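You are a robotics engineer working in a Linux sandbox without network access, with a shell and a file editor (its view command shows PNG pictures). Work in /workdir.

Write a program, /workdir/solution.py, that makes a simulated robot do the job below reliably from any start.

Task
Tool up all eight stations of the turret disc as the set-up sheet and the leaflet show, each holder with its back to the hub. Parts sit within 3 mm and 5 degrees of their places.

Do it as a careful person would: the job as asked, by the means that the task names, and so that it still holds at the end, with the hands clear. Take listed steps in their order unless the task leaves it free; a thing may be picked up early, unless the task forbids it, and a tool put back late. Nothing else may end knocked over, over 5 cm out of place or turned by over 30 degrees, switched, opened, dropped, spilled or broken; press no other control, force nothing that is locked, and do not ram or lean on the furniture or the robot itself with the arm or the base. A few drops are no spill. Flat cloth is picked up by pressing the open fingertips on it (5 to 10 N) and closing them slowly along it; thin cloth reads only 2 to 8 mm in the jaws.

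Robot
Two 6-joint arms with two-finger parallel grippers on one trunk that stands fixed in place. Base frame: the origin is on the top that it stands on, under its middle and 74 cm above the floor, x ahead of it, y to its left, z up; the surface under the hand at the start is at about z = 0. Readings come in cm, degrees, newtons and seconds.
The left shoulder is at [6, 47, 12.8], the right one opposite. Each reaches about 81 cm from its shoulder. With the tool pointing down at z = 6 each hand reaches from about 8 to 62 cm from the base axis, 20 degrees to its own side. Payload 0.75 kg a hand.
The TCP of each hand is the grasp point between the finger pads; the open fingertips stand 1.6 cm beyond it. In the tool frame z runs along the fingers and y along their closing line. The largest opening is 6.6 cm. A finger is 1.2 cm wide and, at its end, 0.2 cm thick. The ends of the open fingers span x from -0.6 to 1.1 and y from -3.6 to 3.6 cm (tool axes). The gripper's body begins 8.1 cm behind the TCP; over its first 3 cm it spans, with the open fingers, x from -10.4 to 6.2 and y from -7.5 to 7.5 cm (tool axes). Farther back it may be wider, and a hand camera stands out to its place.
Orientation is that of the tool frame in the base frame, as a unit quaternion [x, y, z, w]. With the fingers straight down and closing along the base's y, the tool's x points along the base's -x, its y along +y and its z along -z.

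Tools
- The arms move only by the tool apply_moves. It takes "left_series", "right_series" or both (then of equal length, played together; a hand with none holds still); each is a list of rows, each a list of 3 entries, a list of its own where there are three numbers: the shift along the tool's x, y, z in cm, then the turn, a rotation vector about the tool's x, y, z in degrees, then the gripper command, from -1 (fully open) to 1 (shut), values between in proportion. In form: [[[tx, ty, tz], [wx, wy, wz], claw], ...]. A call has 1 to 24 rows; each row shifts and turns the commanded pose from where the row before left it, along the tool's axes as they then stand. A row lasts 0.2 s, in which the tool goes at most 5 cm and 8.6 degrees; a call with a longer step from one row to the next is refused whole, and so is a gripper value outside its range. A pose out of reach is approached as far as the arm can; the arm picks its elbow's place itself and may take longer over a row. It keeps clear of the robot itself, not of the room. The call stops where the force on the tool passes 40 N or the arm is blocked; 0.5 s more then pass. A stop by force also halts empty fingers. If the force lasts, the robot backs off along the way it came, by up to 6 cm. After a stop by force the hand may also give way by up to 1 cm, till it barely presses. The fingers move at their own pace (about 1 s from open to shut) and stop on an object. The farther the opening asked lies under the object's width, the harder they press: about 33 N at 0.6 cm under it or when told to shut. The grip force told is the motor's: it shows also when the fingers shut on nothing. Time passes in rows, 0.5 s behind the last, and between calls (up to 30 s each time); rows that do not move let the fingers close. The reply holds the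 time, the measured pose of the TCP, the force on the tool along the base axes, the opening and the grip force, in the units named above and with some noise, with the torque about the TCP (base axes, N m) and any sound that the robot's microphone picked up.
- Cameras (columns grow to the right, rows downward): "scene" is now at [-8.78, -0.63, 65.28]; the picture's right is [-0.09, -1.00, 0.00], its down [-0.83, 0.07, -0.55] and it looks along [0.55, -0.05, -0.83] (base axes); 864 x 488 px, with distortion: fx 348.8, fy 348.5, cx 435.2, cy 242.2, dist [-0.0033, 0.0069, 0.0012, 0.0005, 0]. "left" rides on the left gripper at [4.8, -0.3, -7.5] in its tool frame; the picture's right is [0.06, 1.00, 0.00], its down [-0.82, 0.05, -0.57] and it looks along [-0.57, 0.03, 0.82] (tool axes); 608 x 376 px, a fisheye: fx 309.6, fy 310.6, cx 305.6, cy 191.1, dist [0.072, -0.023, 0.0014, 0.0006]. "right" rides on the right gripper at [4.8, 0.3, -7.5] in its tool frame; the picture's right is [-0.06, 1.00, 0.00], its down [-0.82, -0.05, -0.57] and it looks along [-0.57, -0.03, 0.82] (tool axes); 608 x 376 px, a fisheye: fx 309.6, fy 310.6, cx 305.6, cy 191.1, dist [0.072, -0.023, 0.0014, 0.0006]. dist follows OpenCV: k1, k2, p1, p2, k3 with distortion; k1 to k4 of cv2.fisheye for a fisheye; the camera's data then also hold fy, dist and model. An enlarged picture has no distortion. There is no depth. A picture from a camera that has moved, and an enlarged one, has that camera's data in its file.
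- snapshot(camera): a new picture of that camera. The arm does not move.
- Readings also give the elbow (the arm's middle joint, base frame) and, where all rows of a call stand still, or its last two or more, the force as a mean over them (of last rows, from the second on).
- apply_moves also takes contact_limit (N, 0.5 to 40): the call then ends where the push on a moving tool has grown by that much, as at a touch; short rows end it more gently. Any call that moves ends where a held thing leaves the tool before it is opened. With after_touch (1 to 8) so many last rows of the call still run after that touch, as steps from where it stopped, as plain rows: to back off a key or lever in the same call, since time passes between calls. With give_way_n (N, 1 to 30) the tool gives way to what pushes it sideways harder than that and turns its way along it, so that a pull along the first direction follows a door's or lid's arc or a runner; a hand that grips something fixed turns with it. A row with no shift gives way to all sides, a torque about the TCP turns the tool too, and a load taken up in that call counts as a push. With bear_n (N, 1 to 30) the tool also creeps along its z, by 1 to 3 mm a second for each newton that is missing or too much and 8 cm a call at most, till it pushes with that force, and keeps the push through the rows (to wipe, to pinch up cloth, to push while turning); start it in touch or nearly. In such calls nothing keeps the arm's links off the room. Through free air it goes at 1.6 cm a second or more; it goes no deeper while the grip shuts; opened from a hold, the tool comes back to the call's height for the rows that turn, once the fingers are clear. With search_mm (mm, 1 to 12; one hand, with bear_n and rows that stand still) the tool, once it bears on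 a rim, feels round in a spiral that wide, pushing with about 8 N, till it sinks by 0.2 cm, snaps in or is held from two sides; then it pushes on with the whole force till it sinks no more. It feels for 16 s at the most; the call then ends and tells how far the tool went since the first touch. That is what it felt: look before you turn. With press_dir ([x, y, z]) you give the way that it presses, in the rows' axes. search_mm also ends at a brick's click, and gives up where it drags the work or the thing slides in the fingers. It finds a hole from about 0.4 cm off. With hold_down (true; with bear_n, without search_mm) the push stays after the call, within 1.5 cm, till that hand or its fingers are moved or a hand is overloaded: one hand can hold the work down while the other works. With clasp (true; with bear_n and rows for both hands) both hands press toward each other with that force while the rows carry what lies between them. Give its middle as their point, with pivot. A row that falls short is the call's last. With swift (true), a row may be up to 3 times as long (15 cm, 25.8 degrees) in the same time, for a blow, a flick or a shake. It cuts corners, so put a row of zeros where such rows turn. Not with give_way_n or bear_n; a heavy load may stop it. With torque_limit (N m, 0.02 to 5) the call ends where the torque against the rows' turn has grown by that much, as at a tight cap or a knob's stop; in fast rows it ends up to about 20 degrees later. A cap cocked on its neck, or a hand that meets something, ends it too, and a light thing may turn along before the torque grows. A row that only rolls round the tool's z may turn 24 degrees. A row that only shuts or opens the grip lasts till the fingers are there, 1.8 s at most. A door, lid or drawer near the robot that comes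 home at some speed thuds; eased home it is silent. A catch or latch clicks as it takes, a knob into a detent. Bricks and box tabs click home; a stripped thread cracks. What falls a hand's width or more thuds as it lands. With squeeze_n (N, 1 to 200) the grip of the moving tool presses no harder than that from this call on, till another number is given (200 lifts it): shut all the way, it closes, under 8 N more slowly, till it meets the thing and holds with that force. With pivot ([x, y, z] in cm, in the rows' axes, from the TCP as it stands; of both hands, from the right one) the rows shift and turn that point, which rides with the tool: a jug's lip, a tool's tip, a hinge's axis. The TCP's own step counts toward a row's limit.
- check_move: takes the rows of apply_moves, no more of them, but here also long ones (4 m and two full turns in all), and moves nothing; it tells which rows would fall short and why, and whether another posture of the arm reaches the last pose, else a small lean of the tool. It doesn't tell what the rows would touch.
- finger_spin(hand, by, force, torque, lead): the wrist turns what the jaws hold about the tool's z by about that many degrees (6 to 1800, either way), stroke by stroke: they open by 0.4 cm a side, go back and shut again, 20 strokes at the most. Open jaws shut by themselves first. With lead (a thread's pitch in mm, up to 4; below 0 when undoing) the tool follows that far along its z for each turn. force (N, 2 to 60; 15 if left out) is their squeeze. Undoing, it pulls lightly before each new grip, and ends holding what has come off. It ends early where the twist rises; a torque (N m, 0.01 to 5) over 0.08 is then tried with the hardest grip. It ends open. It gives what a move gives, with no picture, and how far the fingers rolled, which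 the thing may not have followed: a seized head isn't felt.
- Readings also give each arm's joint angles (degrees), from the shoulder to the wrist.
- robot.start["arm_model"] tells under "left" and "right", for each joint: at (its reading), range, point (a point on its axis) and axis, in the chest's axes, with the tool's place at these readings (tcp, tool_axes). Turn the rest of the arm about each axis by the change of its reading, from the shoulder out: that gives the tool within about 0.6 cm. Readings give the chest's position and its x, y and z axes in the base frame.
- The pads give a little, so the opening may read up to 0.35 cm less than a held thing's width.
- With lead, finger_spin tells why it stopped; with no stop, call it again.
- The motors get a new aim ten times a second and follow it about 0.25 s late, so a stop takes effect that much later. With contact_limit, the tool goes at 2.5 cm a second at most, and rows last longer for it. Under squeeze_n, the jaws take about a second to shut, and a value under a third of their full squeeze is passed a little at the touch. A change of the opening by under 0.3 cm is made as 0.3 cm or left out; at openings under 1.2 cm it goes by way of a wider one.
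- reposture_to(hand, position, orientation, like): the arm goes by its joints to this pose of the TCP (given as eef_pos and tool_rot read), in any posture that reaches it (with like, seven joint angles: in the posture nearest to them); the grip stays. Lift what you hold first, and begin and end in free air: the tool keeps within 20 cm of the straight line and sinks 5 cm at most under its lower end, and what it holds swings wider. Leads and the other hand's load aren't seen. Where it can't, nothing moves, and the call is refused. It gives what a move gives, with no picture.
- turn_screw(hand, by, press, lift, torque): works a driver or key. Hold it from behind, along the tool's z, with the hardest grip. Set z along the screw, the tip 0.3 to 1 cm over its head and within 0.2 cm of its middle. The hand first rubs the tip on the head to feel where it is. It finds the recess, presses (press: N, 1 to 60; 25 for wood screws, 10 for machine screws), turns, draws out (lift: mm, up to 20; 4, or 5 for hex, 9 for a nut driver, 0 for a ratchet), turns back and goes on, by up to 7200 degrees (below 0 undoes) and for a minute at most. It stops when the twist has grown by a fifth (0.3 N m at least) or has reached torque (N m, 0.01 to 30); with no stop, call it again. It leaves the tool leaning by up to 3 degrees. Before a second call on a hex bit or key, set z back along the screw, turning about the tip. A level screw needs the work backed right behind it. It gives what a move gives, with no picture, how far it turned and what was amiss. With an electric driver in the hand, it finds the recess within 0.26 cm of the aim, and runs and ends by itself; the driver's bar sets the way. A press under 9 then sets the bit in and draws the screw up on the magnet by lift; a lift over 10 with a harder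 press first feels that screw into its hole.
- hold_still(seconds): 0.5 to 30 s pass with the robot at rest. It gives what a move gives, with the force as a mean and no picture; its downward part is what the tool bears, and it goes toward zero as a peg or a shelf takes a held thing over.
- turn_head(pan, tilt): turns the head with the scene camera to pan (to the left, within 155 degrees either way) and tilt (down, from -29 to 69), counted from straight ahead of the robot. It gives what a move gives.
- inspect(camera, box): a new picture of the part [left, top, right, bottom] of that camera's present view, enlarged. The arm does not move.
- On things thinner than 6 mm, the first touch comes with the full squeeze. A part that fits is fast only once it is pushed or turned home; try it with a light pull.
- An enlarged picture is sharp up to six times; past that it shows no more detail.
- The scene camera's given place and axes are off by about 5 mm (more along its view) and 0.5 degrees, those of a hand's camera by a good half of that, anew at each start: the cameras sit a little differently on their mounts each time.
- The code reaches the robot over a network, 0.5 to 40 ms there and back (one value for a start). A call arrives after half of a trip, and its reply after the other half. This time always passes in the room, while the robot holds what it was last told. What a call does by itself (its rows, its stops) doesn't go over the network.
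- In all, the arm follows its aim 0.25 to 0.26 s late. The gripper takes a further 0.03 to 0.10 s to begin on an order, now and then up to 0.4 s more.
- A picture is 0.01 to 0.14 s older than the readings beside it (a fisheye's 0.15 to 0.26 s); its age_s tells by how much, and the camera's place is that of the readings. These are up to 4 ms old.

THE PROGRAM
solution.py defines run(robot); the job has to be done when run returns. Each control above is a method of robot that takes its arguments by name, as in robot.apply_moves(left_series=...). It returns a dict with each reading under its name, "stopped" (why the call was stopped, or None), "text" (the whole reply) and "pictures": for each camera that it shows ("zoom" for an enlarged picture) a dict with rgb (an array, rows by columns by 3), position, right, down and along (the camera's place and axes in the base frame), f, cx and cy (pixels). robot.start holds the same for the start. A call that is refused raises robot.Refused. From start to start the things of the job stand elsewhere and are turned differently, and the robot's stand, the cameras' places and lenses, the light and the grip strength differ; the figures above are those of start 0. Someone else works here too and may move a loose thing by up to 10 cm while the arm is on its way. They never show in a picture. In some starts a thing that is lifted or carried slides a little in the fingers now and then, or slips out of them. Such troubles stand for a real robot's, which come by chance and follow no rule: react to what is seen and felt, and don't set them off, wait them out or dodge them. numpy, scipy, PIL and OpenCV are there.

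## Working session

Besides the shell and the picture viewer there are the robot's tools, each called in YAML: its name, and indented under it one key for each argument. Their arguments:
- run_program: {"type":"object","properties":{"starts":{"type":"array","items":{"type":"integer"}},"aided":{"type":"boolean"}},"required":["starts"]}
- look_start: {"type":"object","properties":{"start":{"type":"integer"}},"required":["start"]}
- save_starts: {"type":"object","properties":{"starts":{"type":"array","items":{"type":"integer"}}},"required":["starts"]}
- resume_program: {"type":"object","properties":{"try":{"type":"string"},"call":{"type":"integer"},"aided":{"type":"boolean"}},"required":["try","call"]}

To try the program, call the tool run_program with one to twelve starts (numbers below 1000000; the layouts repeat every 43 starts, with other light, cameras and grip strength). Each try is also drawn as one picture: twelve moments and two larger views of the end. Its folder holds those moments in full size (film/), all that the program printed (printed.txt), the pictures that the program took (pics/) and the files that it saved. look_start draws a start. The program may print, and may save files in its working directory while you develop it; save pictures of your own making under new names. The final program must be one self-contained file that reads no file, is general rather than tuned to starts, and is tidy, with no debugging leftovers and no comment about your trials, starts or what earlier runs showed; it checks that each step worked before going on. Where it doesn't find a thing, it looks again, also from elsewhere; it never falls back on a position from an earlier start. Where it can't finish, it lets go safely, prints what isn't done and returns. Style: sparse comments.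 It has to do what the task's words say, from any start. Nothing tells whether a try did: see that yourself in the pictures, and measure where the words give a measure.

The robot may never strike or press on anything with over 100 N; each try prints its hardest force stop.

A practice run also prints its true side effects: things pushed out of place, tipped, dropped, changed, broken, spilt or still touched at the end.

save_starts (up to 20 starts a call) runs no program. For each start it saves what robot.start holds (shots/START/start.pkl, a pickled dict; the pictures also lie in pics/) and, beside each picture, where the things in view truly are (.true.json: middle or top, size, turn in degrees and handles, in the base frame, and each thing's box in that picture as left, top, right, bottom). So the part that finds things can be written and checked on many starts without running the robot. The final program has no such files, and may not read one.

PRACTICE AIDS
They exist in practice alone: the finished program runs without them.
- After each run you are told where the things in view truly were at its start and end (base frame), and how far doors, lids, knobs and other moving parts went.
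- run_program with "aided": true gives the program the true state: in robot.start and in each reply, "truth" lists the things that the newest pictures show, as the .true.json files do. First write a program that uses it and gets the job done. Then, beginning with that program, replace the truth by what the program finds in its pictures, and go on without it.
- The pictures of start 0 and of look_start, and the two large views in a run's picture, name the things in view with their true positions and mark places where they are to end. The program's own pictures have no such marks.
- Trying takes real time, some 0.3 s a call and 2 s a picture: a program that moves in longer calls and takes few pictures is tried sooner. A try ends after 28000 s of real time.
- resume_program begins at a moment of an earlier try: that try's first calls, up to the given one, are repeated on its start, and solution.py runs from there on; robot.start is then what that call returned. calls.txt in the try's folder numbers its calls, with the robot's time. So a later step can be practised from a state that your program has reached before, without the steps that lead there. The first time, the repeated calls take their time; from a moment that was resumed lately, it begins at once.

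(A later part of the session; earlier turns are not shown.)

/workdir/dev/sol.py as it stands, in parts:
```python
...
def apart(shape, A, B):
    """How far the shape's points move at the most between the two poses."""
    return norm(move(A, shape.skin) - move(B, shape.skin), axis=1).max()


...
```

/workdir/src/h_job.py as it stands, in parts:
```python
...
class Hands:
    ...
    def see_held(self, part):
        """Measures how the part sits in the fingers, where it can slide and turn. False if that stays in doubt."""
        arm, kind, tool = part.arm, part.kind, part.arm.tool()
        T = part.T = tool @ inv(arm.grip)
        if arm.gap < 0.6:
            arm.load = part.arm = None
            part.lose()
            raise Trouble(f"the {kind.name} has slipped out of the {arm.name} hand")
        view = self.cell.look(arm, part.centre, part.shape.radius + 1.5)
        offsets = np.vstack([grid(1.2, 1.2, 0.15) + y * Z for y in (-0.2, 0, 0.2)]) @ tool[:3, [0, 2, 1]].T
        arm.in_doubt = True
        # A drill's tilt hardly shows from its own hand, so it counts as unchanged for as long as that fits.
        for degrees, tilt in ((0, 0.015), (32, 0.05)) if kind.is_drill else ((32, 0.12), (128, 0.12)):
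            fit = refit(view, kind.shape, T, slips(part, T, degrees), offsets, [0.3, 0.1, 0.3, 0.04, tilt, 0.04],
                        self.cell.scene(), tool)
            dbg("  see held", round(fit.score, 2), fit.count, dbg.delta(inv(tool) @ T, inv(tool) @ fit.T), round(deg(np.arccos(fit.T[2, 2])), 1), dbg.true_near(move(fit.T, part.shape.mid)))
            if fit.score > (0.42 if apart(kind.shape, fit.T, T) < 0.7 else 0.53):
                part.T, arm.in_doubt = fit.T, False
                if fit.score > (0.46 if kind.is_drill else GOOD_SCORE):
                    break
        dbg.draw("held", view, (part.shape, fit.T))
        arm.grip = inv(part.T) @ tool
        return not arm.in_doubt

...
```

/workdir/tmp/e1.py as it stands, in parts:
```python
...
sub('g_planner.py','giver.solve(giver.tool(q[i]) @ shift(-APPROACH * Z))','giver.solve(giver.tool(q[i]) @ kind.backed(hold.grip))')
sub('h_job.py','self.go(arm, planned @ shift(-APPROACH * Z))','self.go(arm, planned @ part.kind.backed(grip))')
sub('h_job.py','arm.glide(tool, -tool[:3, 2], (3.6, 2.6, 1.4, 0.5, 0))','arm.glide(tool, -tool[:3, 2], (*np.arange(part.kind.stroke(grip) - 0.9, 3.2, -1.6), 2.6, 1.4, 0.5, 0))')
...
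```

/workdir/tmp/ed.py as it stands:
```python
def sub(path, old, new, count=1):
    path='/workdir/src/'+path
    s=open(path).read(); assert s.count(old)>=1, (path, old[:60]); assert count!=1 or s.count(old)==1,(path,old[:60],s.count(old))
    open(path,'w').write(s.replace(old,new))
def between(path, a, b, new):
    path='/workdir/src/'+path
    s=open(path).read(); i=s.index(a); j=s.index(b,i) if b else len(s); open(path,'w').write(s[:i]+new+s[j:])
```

run_program:
  starts: [19,11,21,23,40,17]
  aided: true

```text
start 19: the program ran to its end; ended at 1020 s after 821 calls; force stops 0; side effects: none; picture: runs/030_start19/film.png
truly, at the start (base frame, cm): black turning holder middle [13.1, 13.8, 1.8], turned 77.0 degrees; black turning holder middle [30.0, 33.0, 3.6], turned -90.0 degrees; black turning holder middle [47.1, 41.6, 3.8], turned -150.0 degrees; silver boring holder middle [5.7, 33.1, 3.3], turned 1.0 degrees; silver boring holder middle [30.0, 44.1, 3.9], turned -90.0 degrees; silver boring holder middle [44.3, 34.5, 3.3], turned 158.0 degrees; red station stopper middle [17.2, -13.8, 2.4], turned 120.0 degrees; red station stopper middle [21.0, -29.7, 2.4], turned -131.0 degrees; brass sleeve middle [8.1, -0.2, 1.9], turned 148.0 degrees; brass sleeve middle [42.9, -22.8, 1.9], turned 67.0 degrees; gold spot drill middle [25.5, -24.0, 4.3], turned -90.0 degrees; long reamer middle [32.5, -24.0, 6.2], turned -90.0 degrees; thick black drill middle [32.5, -30.0, 5.7], turned -90.0 degrees; set-up sheet middle [62.0, -14.0, 13.3], turned -90.0 degrees
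truly, at the end (base frame, cm): black turning holder middle [20.6, 10.0, 7.0], turned 180.0 degrees; black turning holder middle [40.0, 1.9, 7.0], turned -45.0 degrees; black turning holder middle [40.0, 18.0, 7.0], turned 45.0 degrees; silver boring holder middle [25.1, 16.9, 7.3], turned 135.0 degrees; silver boring holder middle [41.8, 10.0, 7.3], turned 0.0 degrees; silver boring holder middle [25.0, 3.0, 7.3], turned -135.0 degrees; red station stopper middle [32.0, 19.4, 6.4], turned 164.0 degrees; red station stopper middle [32.0, 0.6, 6.4], turned -40.0 degrees; brass sleeve middle [25.2, 16.8, 9.9], turned 39.0 degrees; brass sleeve middle [25.1, 3.1, 9.9], turned -53.0 degrees; gold spot drill middle [25.1, 3.1, 11.5], turned 30.0 degrees; long reamer middle [25.2, 16.8, 13.4], turned 44.0 degrees; thick black drill middle [41.7, 10.0, 12.9], turned -111.0 degrees; leaflet middle [61.0, 33.1, 13.3], turned -86.0 degrees
All eight stations are tooled up.

start 11: the program ran to its end; ended at 1404 s after 1123 calls; force stops 0; side effects: none; picture: runs/030_start11/film.png
truly, at the start (base frame, cm): black turning holder middle [20.1, 21.2, 1.8], turned 170.0 degrees; black turning holder middle [35.0, 13.0, 3.6], turned -90.0 degrees; black turning holder middle [42.0, 13.0, 3.6], turned -90.0 degrees; silver boring holder middle [15.4, 31.7, 3.3], turned 13.0 degrees; silver boring holder middle [35.0, 24.1, 3.9], turned -90.0 degrees; silver boring holder middle [49.5, 9.0, 3.3], turned 39.0 degrees; red station stopper middle [30.5, 4.9, 2.4], turned -135.0 degrees; red station stopper middle [21.9, -13.0, 2.4], turned 12.0 degrees; brass sleeve middle [25.6, -47.8, 1.9], turned 33.0 degrees; brass sleeve middle [40.7, -57.6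, 1.9], turned -72.0 degrees; gold spot drill middle [30.5, -44.0, 4.3], turned -90.0 degrees; long reamer middle [37.5, -44.0, 6.2], turned -90.0 degrees; thick black drill middle [37.5, -50.0, 5.7], turned -90.0 degrees; set-up sheet middle [65.3, -37.4, 13.3], turned -89.0 degrees
truly, at the end (base frame, cm): black turning holder middle [45.0, -2.0, 7.0], turned 45.0 degrees; black turning holder middle [45.1, -18.0, 7.0], turned -44.0 degrees; black turning holder middle [25.6, -10.0, 7.0], turned 180.0 degrees; silver boring holder middle [46.8, -10.0, 7.3], turned 0.0 degrees; silver boring holder middle [30.1, -3.1, 7.3], turned 135.0 degrees; silver boring holder middle [30.1, -16.9, 7.3], turned -135.0 degrees; red station stopper middle [37.0, -0.6, 6.4], turned -135.0 degrees; red station stopper middle [37.0, -19.4, 6.4], turned 57.0 degrees; brass sleeve middle [30.2, -3.2, 9.9], turned 167.0 degrees; brass sleeve middle [30.1, -16.8, 9.9], turned 128.0 degrees; gold spot drill middle [30.1, -16.8, 11.5], turned -46.0 degrees; long reamer middle [30.2, -3.2, 13.4], turned -71.0 degrees; thick black drill middle [46.7, -10.0, 12.9], turned -60.0 degrees
All eight stations are tooled up.

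start 21: the program ran to its end; ended at 1035 s after 835 calls; force stops 0; side effects: none; picture: runs/030_start21/film.png
truly, at the start (base frame, cm): black turning holder middle [24.3, 22.6, 1.8], turned 77.0 degrees; black turning holder middle [35.0, 33.0, 3.6], turned -90.0 degrees; black turning holder middle [42.0, 33.0, 3.6], turned -90.0 degrees; silver boring holder middle [12.1, 31.1, 3.3], turned -89.0 degrees; silver boring holder middle [35.0, 44.1, 3.9], turned -90.0 degrees; silver boring holder middle [51.5, 31.9, 3.3], turned -110.0 degrees; red station stopper middle [49.9, -7.7, 2.4], turned -148.0 degrees; red station stopper middle [19.6, -24.2, 2.4], turned 11.0 degrees; brass sleeve middle [49.3, 0.3, 1.9], turned 107.0 degrees; brass sleeve middle [33.7, -38.7, 1.9], turned -17.0 degrees; gold spot drill middle [30.5, -24.0, 4.3], turned -90.0 degrees; long reamer middle [37.5, -24.0, 6.2], turned -90.0 degrees; thick black drill middle [37.5, -30.0, 5.7], turned -90.0 degrees; set-up sheet middle [65.5, -14.0, 13.3], turned -90.0 degrees; leaflet middle [66.0, 36.3, 13.3], turned -88.0 degrees
truly, at the end (base frame, cm): black turning holder middle [45.0, 2.0, 7.0], turned -45.0 degrees; black turning holder middle [45.1, 18.0, 7.0], turned 45.0 degrees; black turning holder middle [25.6, 10.0, 7.0], turned 180.0 degrees; silver boring holder middle [30.1, 3.0, 7.3], turned -135.0 degrees; silver boring holder middle [46.8, 10.0, 7.3], turned 0.0 degrees; silver boring holder middle [30.1, 16.9, 7.3], turned 135.0 degrees; red station stopper middle [37.0, 0.6, 6.4], turned -133.0 degrees; red station stopper middle [37.0, 19.4, 6.4], turned -100.0 degrees; brass sleeve middle [30.2, 3.1, 9.9], turned -15.0 degrees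; brass sleeve middle [30.1, 16.9, 9.9], turned -50.0 degrees; gold spot drill middle [30.2, 3.1, 11.5], turned 1.0 degrees; long reamer middle [30.1, 16.8, 13.4], turned -23.0 degrees; thick black drill middle [46.7, 10.0, 12.9], turned -15.0 degrees
All eight stations are tooled up.

start 23: the program ran to its end; ended at 912 s after 768 calls; force stops 0; side effects: none; picture: runs/030_start23/film.png
truly, at the start (base frame, cm): black turning holder middle [23.0, 28.0, 3.6], turned -90.0 degrees; black turning holder middle [30.0, 28.0, 3.6], turned -90.0 degrees; black turning holder middle [35.8, 25.6, 3.7], turned 92.0 degrees; silver boring holder middle [8.7, 26.4, 3.3], turned -57.0 degrees; silver boring holder middle [30.0, 39.1, 3.9], turned -90.0 degrees; silver boring holder middle [44.9, 25.6, 3.3], turned -63.0 degrees; red station stopper middle [16.8, 8.3, 2.4], turned -102.0 degrees; red station stopper middle [40.2, -14.6, 2.4], turned -61.0 degrees; brass sleeve middle [40.1, -21.2, 1.9], turned -27.0 degrees; brass sleeve middle [18.3, -11.9, 1.9], turned -3.0 degrees; gold spot drill middle [25.5, -29.0, 4.3], turned -90.0 degrees; long reamer middle [32.5, -29.0, 6.2], turned -90.0 degrees; thick black drill middle [32.5, -35.0, 5.7], turned -90.0 degrees; set-up sheet middle [59.1, -19.0, 13.3], turned -100.0 degrees; leaflet middle [62.1, 28.2, 13.3], turned -91.0 degrees
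truly, at the end (base frame, cm): black turning holder middle [20.6, 5.0, 7.0], turned -180.0 degrees; black turning holder middle [40.1, -3.1, 7.0], turned -45.0 degrees; black turning holder middle [40.1, 13.1, 7.0], turned 45.0 degrees; silver boring holder middle [25.1, 11.9, 7.3], turned 135.0 degrees; silver boring holder middle [41.8, 5.0, 7.3], turned 0.0 degrees; silver boring holder middle [25.1, -2.0, 7.3], turned -135.0 degrees; red station stopper middle [32.0, 14.4, 6.4], turned 49.0 degrees; red station stopper middle [32.0, -4.4, 6.4], turned -76.0 degrees; brass sleeve middle [25.2, -1.9, 9.9], turned -118.0 degrees; brass sleeve middle [25.2, 11.9, 9.9], turned -34.0 degrees; gold spot drill middle [25.2, -1.9, 11.5], turned 105.0 degrees; long reamer middle [25.2, 11.9, 13.4], turned 105.0 degrees; thick black drill middle [41.8, 5.0, 12.9], turned -90.0 degrees
All eight stations are tooled up.

start 40: the program ran to its end; ended at 910 s after 755 calls; force stops 0; side effects: none; picture: runs/030_start40/film.png
truly, at the start (base frame, cm): black turning holder middle [18.6, 34.8, 2.9], turned 8.0 degrees; black turning holder middle [30.0, 23.0, 3.6], turned -90.0 degrees; black turning holder middle [45.0, 24.5, 1.8], turned 57.0 degrees; silver boring holder middle [10.2, 18.1, 3.3], turned -53.0 degrees; silver boring holder middle [30.0, 34.1, 3.9], turned -90.0 degrees; silver boring holder middle [37.0, 34.1, 3.9], turned -90.0 degrees; red station stopper middle [24.1, -16.1, 1.5], turned -179.0 degrees; red station stopper middle [27.0, -48.7, 2.4], turned -20.0 degrees; brass sleeve middle [41.9, -20.6, 1.9], turned -178.0 degrees; brass sleeve middle [16.9, -13.9, 1.9], turned -173.0 degrees; gold spot drill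 middle [25.5, -34.0, 4.3], turned -90.0 degrees; long reamer middle [32.5, -34.0, 6.2], turned -90.0 degrees; thick black drill middle [32.5, -40.0, 5.7], turned -90.0 degrees; set-up sheet middle [58.7, -26.2, 13.3], turned -89.0 degrees; leaflet middle [61.3, 23.6, 13.3], turned -88.0 degrees
truly, at the end (base frame, cm): black turning holder middle [20.6, 0.0, 7.0], turned 180.0 degrees; black turning holder middle [40.1, 8.0, 7.0], turned 45.0 degrees; black turning holder middle [40.1, -8.0, 7.0], turned -45.0 degrees; silver boring holder middle [25.1, 6.9, 7.3], turned 135.0 degrees; silver boring holder middle [41.8, 0.0, 7.3], turned 0.0 degrees; silver boring holder middle [25.1, -6.9, 7.3], turned -135.0 degrees; red station stopper middle [32.0, 9.4, 6.4], turned -169.0 degrees; red station stopper middle [32.0, -9.4, 6.4], turned -34.0 degrees; brass sleeve middle [25.1, -6.8, 9.9], turned 92.0 degrees; brass sleeve middle [25.1, 6.9, 9.9], turned 121.0 degrees; gold spot drill middle [25.1, -6.8, 11.5], turned 75.0 degrees; long reamer middle [25.1, 6.9, 13.4], turned 91.0 degrees; thick black drill middle [41.7, 0.0, 12.9], turned -105.0 degrees
All eight stations are tooled up.

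start 17: the program ran to its end; ended at 659 s after 506 calls; force stops 0; side effects: none; picture: runs/030_start17/film.png
truly, at the start (base frame, cm): black turning holder middle [14.3, 10.6, 1.8], turned 105.0 degrees; black turning holder middle [30.0, 28.0, 3.6], turned -90.0 degrees; black turning holder middle [44.6, 34.3, 3.8], turned -172.0 degrees; silver boring holder middle [10.1, 22.3, 3.3], turned -139.0 degrees; silver boring holder middle [30.0, 39.1, 3.9], turned -90.0 degrees; silver boring holder middle [37.0, 39.1, 3.9], turned -90.0 degrees; red station stopper middle [40.3, -24.3, 2.4], turned -91.0 degrees; red station stopper middle [15.6, -14.0, 2.4], turned -5.0 degrees; brass sleeve middle [42.6, -12.4, 1.9], turned -118.0 degrees; brass sleeve middle [43.8, -29.5, 1.9], turned -130.0 degrees; gold spot drill middle [25.5, -29.0, 4.3], turned -90.0 degrees; long reamer middle [32.5, -29.0, 6.2], turned -90.0 degrees; thick black drill middle [32.5, -35.0, 5.7], turned -90.0 degrees; set-up sheet middle [59.5, -16.2, 13.3], turned -88.0 degrees; leaflet middle [57.3, 31.1, 13.3], turned -91.0 degrees; masking tape middle [63.0, -51.0, 1.3], turned -90.0 degrees
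truly, at the end (base frame, cm): black turning holder middle [14.3, 10.6, 1.8], turned 105.0 degrees; black turning holder middle [30.0, 28.0, 3.6], turned -90.0 degrees; black turning holder middle [44.6, 34.3, 3.8], turned -172.0 degrees; silver boring holder middle [10.1, 22.3, 3.3], turned -139.0 degrees; silver boring holder middle [30.0, 39.1, 3.9], turned -90.0 degrees; silver boring holder middle [37.0, 39.1, 3.9], turned -90.0 degrees; red station stopper middle [40.3, -24.3, 2.4], turned -91.0 degrees; red station stopper middle [15.6, -14.0, 2.4], turned -5.0 degrees; brass sleeve middle [42.6, -12.4, 1.9], turned -118.0 degrees; brass sleeve middle [43.8, -29.5, 1.9], turned -130.0 degrees; gold spot drill middle [25.5, -28.9, 4.3], turned -34.0 degrees; long reamer middle [32.5, -29.0, 6.2], turned -37.0 degrees; thick black drill middle [32.5, -35.0, 5.7], turned -90.0 degrees; leaflet middle [57.3, 31.1, 13.3], turned -91.0 degrees
```

```bash
cd /workdir; for n in 19 11 21 23 40; do echo == $n; tmp/lg 030_start$n 'TROUBLE\|STOP\|no way\|no line\|NOTE\|end:\|push (0\.\|push (-\|push (0, -\|push (0, 0\.' 200 | head -30; done; echo; tmp/lg 030_start17 'PLAN\|TROUBLE\|found\|match\|  seat\|see held' 200 | tail -60
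```

```text
== 19
[1020 c821 p138] end: wall 1480 cpu 144 MB 479
== 11
[138 c105 p30] no way right False [76. -8. 90. 9. 107. -9.] [62. 23. 41. -15. 117. -94.]
[425 c330 p62] NOTE apply_moves stopped in row 1 (left hand): the held thing left the tool; the commanded pose is now the measured one
[425 c330 p62] STOP left [-24.9 15.7 105.4 -55.6 49.9 -83.8] time_s: 424.6
[425 c330 p62] TROUBLE the left arm stopped: stopped in row 1 (left hand): the held thing left the tool; the commanded pose is now the measured one
[870 c643 p109] TROUBLE the SLV is not where it was
[1254 c992 p164] TROUBLE the reamer had to be laid down
[1404 c1123 p185] end: wall 1885 cpu 211 MB 485
== 21
[624 c484 p90] TROUBLE something is in the way of the right hand
[1035 c835 p142] end: wall 1462 cpu 136 MB 481
== 23
[638 c530 p98] TROUBLE the brass sleeve is not where it was
[912 c768 p137] end: wall 1261 cpu 114 MB 483
== 40
[910 c755 p131] end: wall 1323 cpu 113 MB 475

[162 c118 p34] found SLV 39 at [37.3 39.1 3.9], ln 0, yaw -90
[162 c118 p34] found SLV 39 at [30.3 39.1 3.9], ln 0, yaw -90
[162 c118 p34] found BLK 34 at [30.3 28. 3.6], ln 1, yaw -90
[162 c118 p34] found SLV 32 at [10.5 22.4 3.3], ln 1, yaw -139
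[162 c118 p34] found red stopper 19 at [40.6 -24.3 2.3], ln 0, yaw -0
[162 c118 p34] found brass sleeve 18 at [42.9 -12.4 1.9], ln 0, yaw 1
[162 c118 p34] found red stopper 16 at [15.8 -13.9 2.3], ln 1, yaw -0
[162 c118 p34] found brass sleeve 15 at [44.1 -29.6 1.9], ln 1, yaw -0
[216 c139 p36] see held 0.53 68 d[-0.08 0.02 0.02][0.4 0.4 0.2] 0.7 true long [32.5, -29.1, 11.0] y-90.0 t0
[232 c150 p36] TROUBLE the reamer had to be laid down
[247 c171 p42] match reamer [45.35 -47.68] 3 19.1 at [43.8 -46.5 0.6], ln 90, yaw 131
[247 c171 p42] match reamer [41.15 -42.78] 3 11.9 at [43.9 -46.4 0.8], ln 82, yaw -82
[247 c171 p42] match reamer [36.25 -29.48] 3 15.7 at [36.4 -27.1 4.2], ln 90, yaw -90
[247 c171 p42] match reamer [47.45 -50.48] 3 8.8 at [45.4 -48.1 0.5], ln 91, yaw -43
[247 c171 p42] match reamer [36.25 -35.08] 3 15.1 at [36.4 -32.6 4.2], ln 90, yaw 90
[247 c171 p42] found reamer 19 at [43.8 -46.5 0.6], ln 90, yaw 131
[247 c171 p42] PLAN reamer None at [43.8 -46.5 0.6], ln 90, yaw 131 cost 10.3 right w1.2 lean0 c2.2 > left w1.2 lean24 c0.4
[272 c185 p44] see held 0.5 85 d[0.05 0.02 -0.06][-0.2 -0. -0.1] 89.1 true long [44.0, -46.0, 5.3] y-138.0 t90
[272 c185 p44] PLAN reamer None at [44.1 -46.1 5.2], ln 89, yaw -138 cost 7.8 right > left w1.2 lean37 c0.1
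[280 c190 p45] see held 0.61 85 d[-0. 0.01 -0.02][-0.1 -0. 0.] 129.2 true long [16.9, -4.5, 11.1] y164.0 t130
[305 c210 p47] see held 0.57 93 d[-0.05 0.02 0.08][-0.3 -0.1 0.1] 130.4 true long [16.9, -4.5, 11.2] y163.0 t130
[305 c210 p47] PLAN reamer None at [17.3 -4.6 11.2], ln 130, yaw 174 cost 3.7 left > right w1.2 lean72 c0.4
[310 c215 p48] see held 0.7 93 d[0.06 0. -0.06][0.3 0.2 -0.1] 85.4 true long [15.5, 5.9, 17.9] y-179.0 t85
[340 c238 p50] see held 0.64 101 d[0.03 0.02 0.14][0.2 0.2 -0.1] 85.0 true long [15.6, 5.9, 18.1] y-179.0 t86
[340 c238 p50] PLAN reamer None at [16. 6. 18.1], ln 85, yaw 180 cost 0.2 right PARK
[351 c242 p51] see held 0.65 100 d[-0.02 -0. -0.01][0.1 -0. -0.] 0.4 true long [32.1, -29.4, 11.7] y106.0 t1
[365 c257 p53] see held 0.59 62 d[0.01 -0.01 0.03][-0.1 -0. 0.] 0.4 true long [32.6, -28.9, 6.1] y106.0 t0
[371 c264 p55] seat 0.54 104 d[0. 0.02 -0.09][-0.2 0. -0.] true long [32.6, -29.0, 6.2] y106.0 t0
[402 c287 p57] see held 0.49 65 d[-0.09 0.06 0.03][-0.3 0.1 -0.1] 0.5 true long [32.6, -29.1, 10.7] y106.0 t1
[417 c298 p57] TROUBLE the reamer had to be laid down
[432 c319 p63] match reamer [33.1 -42.7] 3 12.8 at [35. -43. 0.6], ln 90, yaw -177
[432 c319 p63] match reamer [36.6 -42.7] 3 25.5 at [37. -43.1 0.7], ln 88, yaw -97
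[432 c319 p63] match reamer [32.4 -28.7] 3 4.0 at [32.4 -29. 6.1], ln 2, yaw 0
[432 c319 p63] match reamer [40.1 -44.1] 3 18.6 at [36.9 -43.2 0.4], ln 87, yaw 61
[432 c319 p63] match reamer [33.1 -36.4] 3 5.6 at [31.7 -33.9 5.3], ln 18, yaw 1
[432 c319 p63] found reamer 25 at [37. -43.1 0.7], ln 88, yaw -97
[432 c319 p63] PLAN reamer None at [37. -43.1 0.7], ln 88, yaw -97 cost 7.8 right w1.2 lean28 c4.0 PARK
[452 c332 p65] see held 0.49 53 d[-0.04 -0.02 -0.04][0. -0. 0.3] 89.5 true long [37.2, -42.5, 5.3] y89.0 t90
[452 c332 p65] PLAN reamer None at [37. -42.5 5.5], ln 90, yaw 90 cost 2.4 right PARK
[459 c336 p66] see held 0.65 56 d[0.02 0.02 -0.03][-0.1 -0.1 0.] 0.4 true long [32.2, -29.4, 11.7] y-37.0 t1
[477 c354 p68] see held 0.43 28 d[-0.06 -0.09 -0.16][0.4 -0.2 0.4] 0.8 true long [32.6, -28.8, 6.2] y-37.0 t2
[477 c354 p68] see held 0.36 59 d[-0.53 0.03 -2.36][0.7 -16.5 0.9] 16.0 true long [32.6, -28.8, 6.2] y-37.0 t2
[482 c361 p70] seat 0.51 103 d[-0.04 -0.02 -0.15][0.2 -0. 0.] true long [32.5, -29.0, 6.2] y-37.0 t0
[513 c383 p72] see held 0.46 34 d[-0. 0. -0.][-0.1 -0. -0.] 1.2 true gold [25.6, -29.0, 9.0] y-90.0 t0
[513 c383 p72] see held 0.53 36 d[-0.73 -0.13 1.2][-0.9 3.2 -0.3] 4.3 true gold [25.6, -29.0, 9.0] y-90.0 t0
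[526 c394 p72] TROUBLE the gold drill had to be laid down
[536 c409 p76] match gold drill [17.36 -24.83] 3 12.4 at [15.9 -26.6 0.6], ln 90, yaw -128
[536 c409 p76] found gold drill 12 at [15.9 -26.6 0.6], ln 90, yaw -128
[536 c409 p76] PLAN gold drill None at [15.9 -26.6 0.6], ln 90, yaw -128 cost 10.4 right w1.2 lean0 c2.2 > left w1.2 lean24 c0.4
[554 c422 p78] see held 0.49 81 d[-0.06 0.04 -0.05][-0.2 -0. 0.3] 90.7 true gold [15.5, -26.7, 5.2] y-39.0 t90
[554 c422 p78] PLAN gold drill None at [15.7 -26.5 5.2], ln 91, yaw -39 cost 7.8 right > left w1.2 lean37 c0.1
[564 c428 p79] see held 0.68 80 d[-0.01 -0. -0.06][0. 0.1 -0.] 129.0 true gold [17.3, -3.1, 12.3] y-159.0 t128
[589 c448 p81] see held 0.65 67 d[0.06 0.02 -0.][-0.1 0. -0.] 128.5 true gold [17.2, -3.1, 12.5] y-158.0 t129
[589 c448 p81] PLAN gold drill None at [17.6 -3.1 12.4], ln 128, yaw 174 cost 3.7 left > right w1.2 lean73 c0.4
[594 c453 p82] see held 0.65 67 d[-0. 0.01 -0.][-0.1 0. 0.] 85.2 true gold [15.5, 7.7, 18.1] y172.0 t86
[622 c475 p84] see held 0.59 69 d[-0.06 0.03 0.02][-0.2 -0.1 0.] 85.8 true gold [15.5, 7.8, 18.1] y173.0 t86
[622 c475 p84] PLAN gold drill None at [16. 7.7 18.1], ln 86, yaw 179 cost 0.2 right PARK
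[631 c479 p85] see held 0.65 68 d[-0.07 0. 0.24][0.2 -0.2 -0.1] 0.4 true gold [25.0, -29.2, 9.7] y-35.0 t1
[648 c497 p87] see held 0.62 30 d[-0.01 0.02 -0.02][0.1 -0. -0.1] 0.8 true gold [25.5, -28.9, 4.3] y-35.0 t0
[654 c504 p89] seat 0.58 78 d[0.01 0.01 0.03][0. -0. 0.] true gold [25.5, -28.9, 4.3] y-34.0 t0
```

View /workdir/runs/030_start19/film.png

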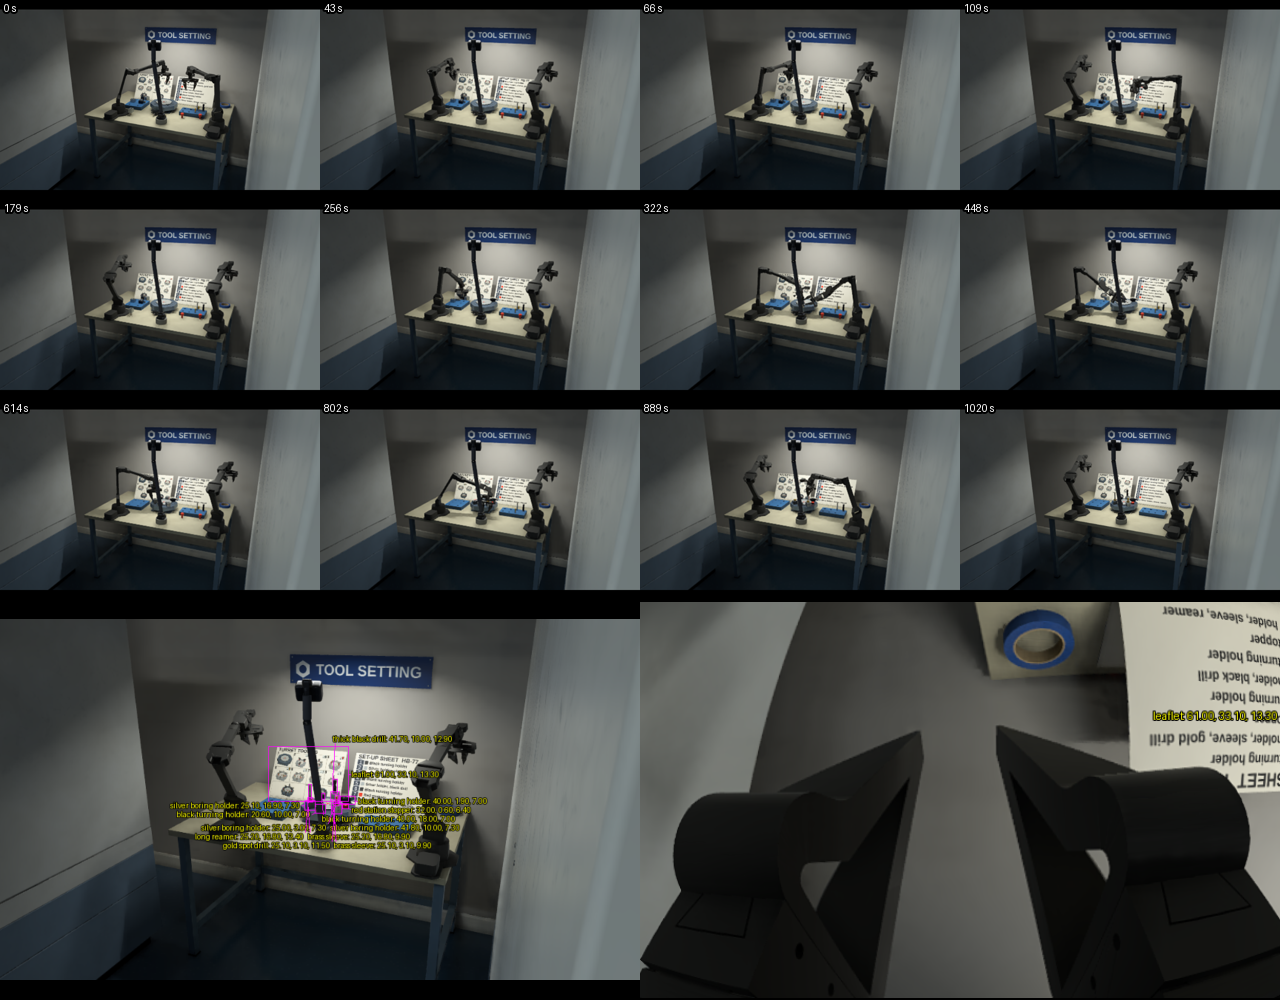

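```bash
cd /workdir; tmp/lg 030_start11 'PLAN\|TROUBLE\|found\|see [lho][oef][olf]\|grip' 190 | awk -F'[][ ]' '{t=$2+0; if((t>380&&t<520)||(t>820&&t<930)||t>1190) print}'
```

```text
[395 c304 p59] see held 0.74 126 d[0.02 -0.01 0.][0.1 0.3 -0.1] 0.7 true black [45.1, -18.0, 7.1] y-45.0 t1
[400 c311 p61] PLAN BLK 1 at [42.2 12.9 3.5], ln 0, yaw -90 cost 6.9 left w3.6 lean45 c1.9 > right w1.2 lean51 c0.4
[411 c317 p62] see loose 0.75 158 29.6 d[0.02 0.02 -0.02][0.8 -0.2 -0.1] true black [42.0, 13.0, 3.6] y-90.0 t0
[418 c324 p62] grip 3.56 3.56 [-0.03 0.08 -0.01] [0.01 -0. -0.26] d[-0.03 -0.01 -0.][0. 0. 0.2] [-8.2 3.8 0.8 0.02 -0.1 0.19]
[425 c330 p62] TROUBLE the left arm stopped: stopped in row 1 (left hand): the held thing left the tool; the commanded pose is now the measured one
[451 c361 p71] found BLK 41 at [42.1 12.9 3.5], ln 2, yaw -91
[451 c361 p71] PLAN BLK 1 at [42.1 12.9 3.5], ln 2, yaw -91 cost 6.8 left w3.6 lean44 c1.8 > right w1.2 lean51 c0.4
[473 c366 p72] see loose 0.75 158 28.9 d[0.09 -0.01 -0.08][-0.2 -1. 0.2] true black [42.0, 13.0, 3.6] y-91.0 t0
[480 c373 p72] grip 3.56 3.56 [0.1 -0.06 0.02] [-0.01 0.13 0.14] d[0.04 -0.16 0.02][0. 0.1 0.3] [-3.8 3.1 2.4 0. 0.27 -0.18]
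[490 c383 p73] see held 0.73 134 d[-0.04 0. -0.02][0. -0.2 -0.] 1.9 true black [42.2, 13.0, 7.9] y-90.0 t0
[490 c383 p73] PLAN BLK 1 at [42.4 12.9 7.7], ln 2, yaw -90 cost 5.1 left > right w1.2 lean51 c0.4
[496 c388 p74] see held 0.73 132 d[0.01 0. -0.02][-0.1 1.7 0.1] 53.3 true black [10.0, -7.4, 12.0] y-92.0 t53
[504 c393 p75] see offered 0.7 124 d[-0.05 -0.01 0.14][0.4 0.1 -0.] true black [10.0, -7.4, 12.0] y-92.0 t53
[511 c400 p75] grip 1.17 1.16 [-0.02 -0. 0.01] [0.03 -0.07 -0.23] d[-0.01 -0.02 -0.04][0.2 0.1 0.2] [0.1 -0.1 3.8 -0.05 0. 0.1]
[826 c611 p104] see held 0.62 132 d[0.01 -0.02 0.03][0.2 0.5 -0.] 1.0 true silve [46.4, -10.3, 11.9] y0.0 t1
[842 c629 p106] see held 0.6 134 d[0. -0.01 0.01][0.1 0.6 0.1] 0.6 true silve [46.8, -10.0, 7.3] y0.0 t0
[848 c636 p108] PLAN SLV 2 at [49.8 9. 3.3], ln 1, yaw 39 cost 11.0 left w4.5 lean31 c0.9 PARK
[870 c643 p109] see loose 0.06 104 -10.3 d[-2.26 3.65 -0.01][1.5 -0.9 -148.4] true silve [48.0, 19.2, 2.2] y88.0 t90
[870 c643 p109] TROUBLE the SLV is not where it was
[889 c667 p116] found SLV 31 at [48.1 19.1 2.1], ln 90, yaw 158
[889 c667 p116] PLAN SLV 2 at [48.1 19.1 2.1], ln 90, yaw 158 cost 5.3 left w3.6 lean0 c1.2 > right w3.6 lean64 c0.7
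[907 c672 p117] see loose 0.67 129 16.5 d[0.05 -0. -0.][-0. 0. 0.4] true silve [48.0, 19.2, 2.2] y88.0 t90
[914 c679 p117] grip 3.6 3.56 [-0.04 -0.12 0.21] [0.09 -0. -0.18] d[-0.11 0.02 -0.24][-0. -0.1 0.1] [0.6 -1.5 6.1 -0.09 0.18 0.01]
[916 c681 p118] see held 0.7 105 d[0.03 -0.03 -0.02][0.3 0.2 0.3] 90.4 true silve [47.9, 19.3, 6.6] y-69.0 t90
[916 c681 p118] PLAN SLV 2 at [48.1 19.2 6.5], ln 90, yaw -117 cost 4.0 left > right w3.6 lean64 c0.5
[922 c686 p119] see held 0.67 110 d[0.13 0. 0.18][0. 2.5 -0.2] 54.4 true silve [16.4, -3.4, 16.9] y73.0 t54
[1191 c935 p157] see held 0.61 68 d[-0.02 -0. 0.05][0.1 0.1 -0.] 0.2 true gold [29.8, -17.4, 17.2] y-44.0 t0
[1206 c951 p159] see held 0.54 22 d[-0.08 -0.01 -0.01][0.3 -0. -0.1] 0.5 true gold [30.2, -16.7, 11.5] y-45.0 t2
[1212 c958 p161] PLAN reamer 8 at [37.7 -43.9 6.2], ln 0, yaw -0 cost 0.9 right w1.2 lean15 c0.4
[1223 c963 p162] see loose 0.5 104 10.6 d[-0.06 0.07 -0.01][-0. -0.2 -0.] true long [37.5, -44.0, 6.2] y-90.0 t0
[1231 c971 p162] grip 1.2 1.12 [0.09 0.02 -0.06] [-0.3 -0.08 0.] d[0.06 0.14 -0.04][0.2 -0.4 0.1] [1.3 2.1 5.3 -0.12 0.21 -0.01]
[1242 c982 p163] see held 0.46 94 d[0.57 -0.08 1.3][-0.1 -0.1 0.1] 1.1 true long [37.5, -43.9, 8.9] y-86.0 t0
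[1242 c982 p163] see held 0.47 112 d[0.5 -0.1 1.22][0.1 -1.8 0.1] 1.3 true long [37.5, -43.9, 8.9] y-86.0 t0
[1246 c985 p164] see held 0.43 112 d[0.52 -0.07 1.34][0.6 -0.2 -0.2] 15.1 true long [15.3, -24.4, 6.6] y-56.0 t15
[1246 c985 p164] see held 0.47 113 d[0.5 -0.07 1.34][0.7 -2.6 -0.2] 12.7 true long [15.3, -24.4, 6.6] y-56.0 t15
[1254 c992 p164] TROUBLE the reamer had to be laid down
[1265 c1007 p168] found reamer 20 at [19.1 -28.1 0.5], ln 90, yaw 139
[1265 c1007 p168] PLAN reamer 8 at [19.1 -28.1 0.5], ln 90, yaw 139 cost 6.6 right w1.2 lean0 c2.7 > left w1.2 lean76 c0.3
[1275 c1011 p169] see loose 0.5 132 19.6 d[0.44 0.24 -0.07][-0.1 -0.1 -4.4] true long [19.1, -27.7, 0.6] y-135.0 t90
[1282 c1018 p169] grip 1.2 1.09 [0.07 0.08 0.11] [0.1 -0.1 -0.11] d[0.04 0.13 -0.11][-0. -0. 0.1] [0.3 0.2 4.6 -0.05 -0.11 0.03]
[1284 c1020 p170] see held 0.62 93 d[0.01 -0.08 -0.05][0.4 -0.1 0.5] 90.3 true long [19.2, -27.8, 5.1] y-136.0 t90
[1284 c1020 p170] PLAN reamer 8 at [19.6 -28. 5.], ln 90, yaw -135 cost 3.8 right > left w1.2 lean77 c0.3
[1293 c1026 p171] see held 0.69 94 d[0.02 0.01 -0.03][0. -0.1 -0.2] 90.1 true long [18.0, -0.9, 15.8] y176.0 t90
[1300 c1031 p172] see offered 0.6 112 d[-0.1 0.04 0.11][0.4 -0. -0.4] true long [18.0, -0.9, 15.8] y176.0 t90
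[1309 c1039 p172] grip 1.2 1.12 [0.04 0.07 0.02] [-0.42 -0.03 0.01] d[0.02 -0.08 0.01][0. 0.1 0.1] [-0.3 5.3 0.5 -0.19 0.03 -0.25]
[1320 c1048 p173] see held 0.71 99 d[-0.01 -0. 0.08][-0.1 -0.2 0.] 89.6 true long [18.0, -1.0, 15.9] y177.0 t90
[1320 c1048 p173] PLAN reamer 8 at [18.3 -1. 15.8], ln 90, yaw -3 cost 0.3 left
[1328 c1052 p174] see held 0.76 100 d[0.02 -0. 0.08][-0. -0.2 0.] 0.4 true long [30.0, -2.6, 19.1] y-71.0 t1
[1342 c1067 p176] see held 0.7 54 d[-0.01 -0.01 -0.03][-0. 0.1 0.] 0.4 true long [30.3, -3.3, 13.4] y-71.0 t2
[1348 c1074 p178] PLAN black drill 5 at [37.7 -50. 5.6], ln 0, yaw -0 cost 0.4 right w2.0 lean15 c0.2
[1359 c1080 p179] see loose 0.52 123 21.4 d[0.01 0.07 -0.05][0.5 0.3 -0.] true thick [37.5, -50.0, 5.7] y-90.0 t0
[1368 c1088 p179] grip 2.0 1.82 [-0.02 -0.01 -0.02] [-0.08 0.21 -0.04] d[0.11 -0.01 -0.][0.1 0.2 0.2] [-6.1 0.4 1.1 -0.05 0.13 0.02]
[1374 c1095 p180] see held 0.6 125 d[-0.07 -0.04 0.04][-0.3 0.3 0.1] 1.5 true thick [37.6, -50.1, 10.2] y-90.0 t0
[1374 c1095 p180] PLAN black drill 5 at [38. -50. 10.1], ln 2, yaw -90 cost 0.2 right
[1379 c1098 p181] see held 0.57 124 d[-0.01 -0.01 0.01][-0. 0. 0.] 0.6 true thick [46.1, -10.3, 18.0] y-60.0 t2
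[1394 c1114 p183] see held 0.62 77 d[0.01 0.01 -0.03][-0.2 0.2 0.] 0.2 true thick [46.7, -10.0, 12.8] y-60.0 t0
```

```bash
cd /workdir; tmp/lg 030_start21 'PLAN\|TROUBLE\|found\|see [lho][oef][olf]\|grip\|glide' 190 | awk -F'[][ ]' '{t=$2+0; if((t>595&&t<660)) print}'; echo; tmp/lg 030_start23 'PLAN\|TROUBLE\|found\|see [lho][oef][olf]\|grip' 190 | awk -F'[][ ]' '{t=$2+0; if((t>615&&t<700)) print}'
```

```text
[600 c471 p89] PLAN red stopper 3 at [50.3 -7.2 2.4], ln 0, yaw 0 cost 2.1 right w3.0 lean15 c0.8
[618 c478 p90] see loose 0.6 118 17.0 d[0.04 -0.14 -0.01][-0.6 -0.2 -0.] true red s [49.9, -7.7, 2.4] y-148.0 t0
[620 c480 p90] glide 3.6 [-0.1 -0.02 0.02] [-0.1 0.12 0.31]
[621 c481 p90] glide 2.6 [0.04 0.03 0.12] [-0.11 -0.14 0.18]
[622 c482 p90] glide 1.4 [-0.03 -0.03 -0.13] [-0.02 0.08 -0.46]
[623 c483 p90] glide 0.5 [0.07 0.28 0.33] [0.67 -0.32 0.09]
[624 c484 p90] glide 0 [-0.08 -0.49 -0.57] [-0.9 0.53 -0.12]
[624 c484 p90] TROUBLE something is in the way of the right hand
[629 c487 p90] PLAN red stopper 3 at [50.3 -7.4 2.4], ln 0, yaw -45 cost 2.1 right w3.0 lean15 c0.8
[637 c491 p91] see loose 0.62 118 17.5 d[0.04 -0.02 -0.02][0.1 -0.1 0.] true red s [49.9, -7.7, 2.4] y-148.0 t0
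[638 c493 p91] glide 3.6 [-0.01 -0.08 0.03] [0.01 0.03 -0.31]
[639 c494 p91] glide 2.6 [0.15 0.14 0.28] [0.64 -0.34 0.29]
[641 c495 p91] glide 1.4 [-0.03 -0.13 -0.15] [-0.42 -0.14 0.26]
[642 c496 p91] glide 0.5 [-0.03 0.06 -0.05] [-0.23 0.25 0.14]
[643 c497 p91] glide 0 [-0.03 0.05 0.07] [0.2 -0.02 -0.12]
[644 c498 p91] grip 3.0 2.86 [-0.04 0.05 -0.06] [-0.05 -0.18 0.14] d[-0.06 0.06 0.01][0.2 0.1 -0.] [2.4 1.3 6.8 -0.08 0.27 -0.02]
[650 c504 p92] see held 0.72 88 d[-0.02 0.02 -0.11][0.7 0. -0.3] 1.3 true red s [49.8, -7.8, 7.0] y-148.0 t1
[650 c504 p92] PLAN red stopper 3 at [50.2 -7.4 7.1], ln 1, yaw -30 cost 1.0 right
[653 c507 p93] see held 0.72 88 d[0.01 0. -0.01][0. 0.2 -0.] 0.5 true red s [36.7, 0.1, 10.7] y-133.0 t1
[654 c509 p94] glide 1 [0.09 -0.15 -0.07] [-0.52 -0.2 -0.29]
[655 c510 p94] glide 0.65 [-0.04 0.15 0.17] [0.41 -0.04 0.36]
[656 c511 p94] glide 0.3 [0.05 -0.05 0.03] [0.13 -0.16 -0.19]
[657 c512 p94] glide 0 [0.09 -0.02 -0.03] [-0.03 -0.17 -0.04]
[658 c513 p94] glide 0.6 [-0.01 0.02 0.] [0. 0.02 -0.13]
[659 c514 p94] glide 0.3 [-0.08 0.07 0.12] [0.28 0.21 -0.05]

[617 c517 p95] see held 0.63 61 d[0. 0. -0.][-0. 0.1 -0.] 0.1 true red s [32.0, 14.4, 6.4] y49.0 t0
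[623 c524 p97] PLAN brass sleeve 2 at [40.2 -21.4 1.7], ln 1, yaw 1 cost 2.1 right w2.7 lean1 c0.6
[638 c530 p98] see loose 0.09 47 -2.0 d[3.18 3.1 0.03][-0.1 0.3 8.] true brass [43.3, -16.4, 1.9] y-27.0 t0
[638 c530 p98] TROUBLE the brass sleeve is not where it was
[648 c545 p102] found brass sleeve 14 at [43.7 -16.1 1.8], ln 0, yaw 0
[648 c545 p102] PLAN brass sleeve 2 at [43.7 -16.1 1.8], ln 0, yaw 0 cost 2.1 right w2.7 lean0 c0.6
[661 c550 p103] see loose 0.62 120 13.7 d[-0.22 -0.3 -0.14][0.3 -0.2 0.] true brass [43.3, -16.4, 1.9] y-27.0 t0
[668 c557 p103] grip 2.7 2.6 [0. -0.05 0.06] [0.03 0.24 -0.16] d[-0.12 0.05 -0.14][-0. 0.1 0.4] [-1.8 -2.5 4.4 0.17 -0.06 0.02]
[673 c562 p104] see held 0.63 103 d[-0. -0.03 -0.14][-0.1 0.4 0.] 0.3 true brass [43.2, -16.3, 6.5] y-27.0 t0
[673 c562 p104] PLAN brass sleeve 2 at [43.3 -16.3 6.3], ln 0, yaw -30 cost 1.5 right
[684 c566 p105] see held 0.63 104 d[-0. -0. 0.][0.1 0.9 0.] 0.8 true brass [24.8, -2.5, 14.4] y-117.0 t0
```

```bash
cd /workdir/tmp; cat > e2.py <<'EOF'
from ed import *
sub('h_job.py','''            if fit.score > (0.42 if apart(kind.shape, fit.T, T) < 0.7 else 0.53):
''','''            if_moved = 0.3 + 1.5 / (fit.count + 1) ** 0.5 if kind.is_drill else 0.53
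            if fit.score > (0.42 if apart(kind.shape, fit.T, T) < 0.7 else if_moved):
''')
EOF
python3 e2.py; cd ..; grep -n '.\{121,\}' src/*.py | grep -v 'dbg[.(]' | awk '{print length($0), $0}' | cut -c1-190; cat > tmp/sm <<'EOF'
#!/bin/bash
# summary of a batch
for d in /workdir/runs/$1_start*; do r=$(basename $d); echo "== $r $(tail -1 $d/printed.txt | cut -c1-100)"; /workdir/tmp/lg $r 'TROUBLE\|no way\|no line\|NOTE\|end:\|push (0\.\|push (-\|push (0, -\|push (0, 0\.\|push (0, 0) [1-9]\|push (0, 0) 0\.[3-9]' 150 | head -${2:-14}; done
EOF
chmod +x tmp/sm
```

```text
141 src/b_models.py:171:        self.name, self.shape, self.hue, self.weight, self.pinches, self.mouth = name, shape, hue, weight, pinches, mouth
146 src/d_vision.py:46:        tests = [(red > 0.3) & (red > -1.2 * blue), blue < -0.22, (cool > 0.35) & (light > -1), (cool > 0.06) | (light < -1.5)]
142 src/e_cell.py:233:        self.sightings = [(a, q, n, seen @ turned if n == "disc" else seen, root) for a, q, n, seen, root in self.sightings]
140 src/f_finder.py:22:        alike = [t for t in self.things if t not in self.racks and (t.kind.hue if isinstance(t, Part) else STEEL) == hue]
146 src/f_finder.py:46:        return P[:, 2].min() > -0.8 and all(t.shape.distance(move(inv(t.T), P)).min() > -0.9 for t in self.cell.fixed.values())
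142 src/f_finder.py:118:                             for hole in self.cell.holes(kind) if (np.abs(hole - centre)[:2] < spans).all()], wanted, 2.5)
142 src/g_planner.py:59:    """For each skew but the first, the grasps with the hand turned so; inf where the open fingers would meet the part."""
145 src/g_planner.py:65:            room[widths == width] = clearance(gripper_shape(width + WIDE), grips[widths == width] @ skew, kind.shape, pose())
143 src/g_planner.py:76:    return np.minimum((kind.is_round + kind.is_drill) * (end_on.clip(0) / rad(14)) ** 2 + (aside.clip(0) / rad(8)) ** 2, 6)
141 src/g_planner.py:93:        costs, _ = access(arm, kind, shift(0.25 * Z) @ poses, grasps, things, (kind.depth + HOVER) * Z, (NARROW,), tight)
146 src/g_planner.py:140:                yield from (Hold(costs[i, j], arm, j, kind.grasps.grips[j], grasps.widths[j], poses[i], openings[i, j], skew)
143 src/g_planner.py:189:            for coming, going, spare, own_spare in ((0, 0, 1.2, 0), (0, 0, 0, NARROW), (2, 0, 1.2, 0), (0, 2, 0, NARROW)):
145 src/g_planner.py:261:                for number, _, room in self.partners(kind, kind.grasps.grips[last], kind.grasps.widths[last], cost < least):
144 src/h_job.py:52:        fit = refit(view, part.shape, T, slips(part, T, 8), grid(1.5, 1.5, 0.15) @ view.T[:3, :3].T, [0.4] * 3 + [0.08] * 3, [])
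143 src/h_job.py:86:        fit = refit(view, fixture.shape, fixture.T, [fixture.T], grid(0.6, 0.6, 0.15), [0.25] * 3 + [0.012] * 3, things, frame)
148 src/h_job.py:265:                own = spots[spots[:, 1] * arm.side >= 0] if abs(centre[1]) < 8 else spots[:len(spots) * (centre[1] * arm.side > 0)]
139 src/h_job.py:288:        return next(((kind, self.lacking(kind, numbers)) for kind, numbers in STEPS if self.lacking(kind, numbers)), None)
```

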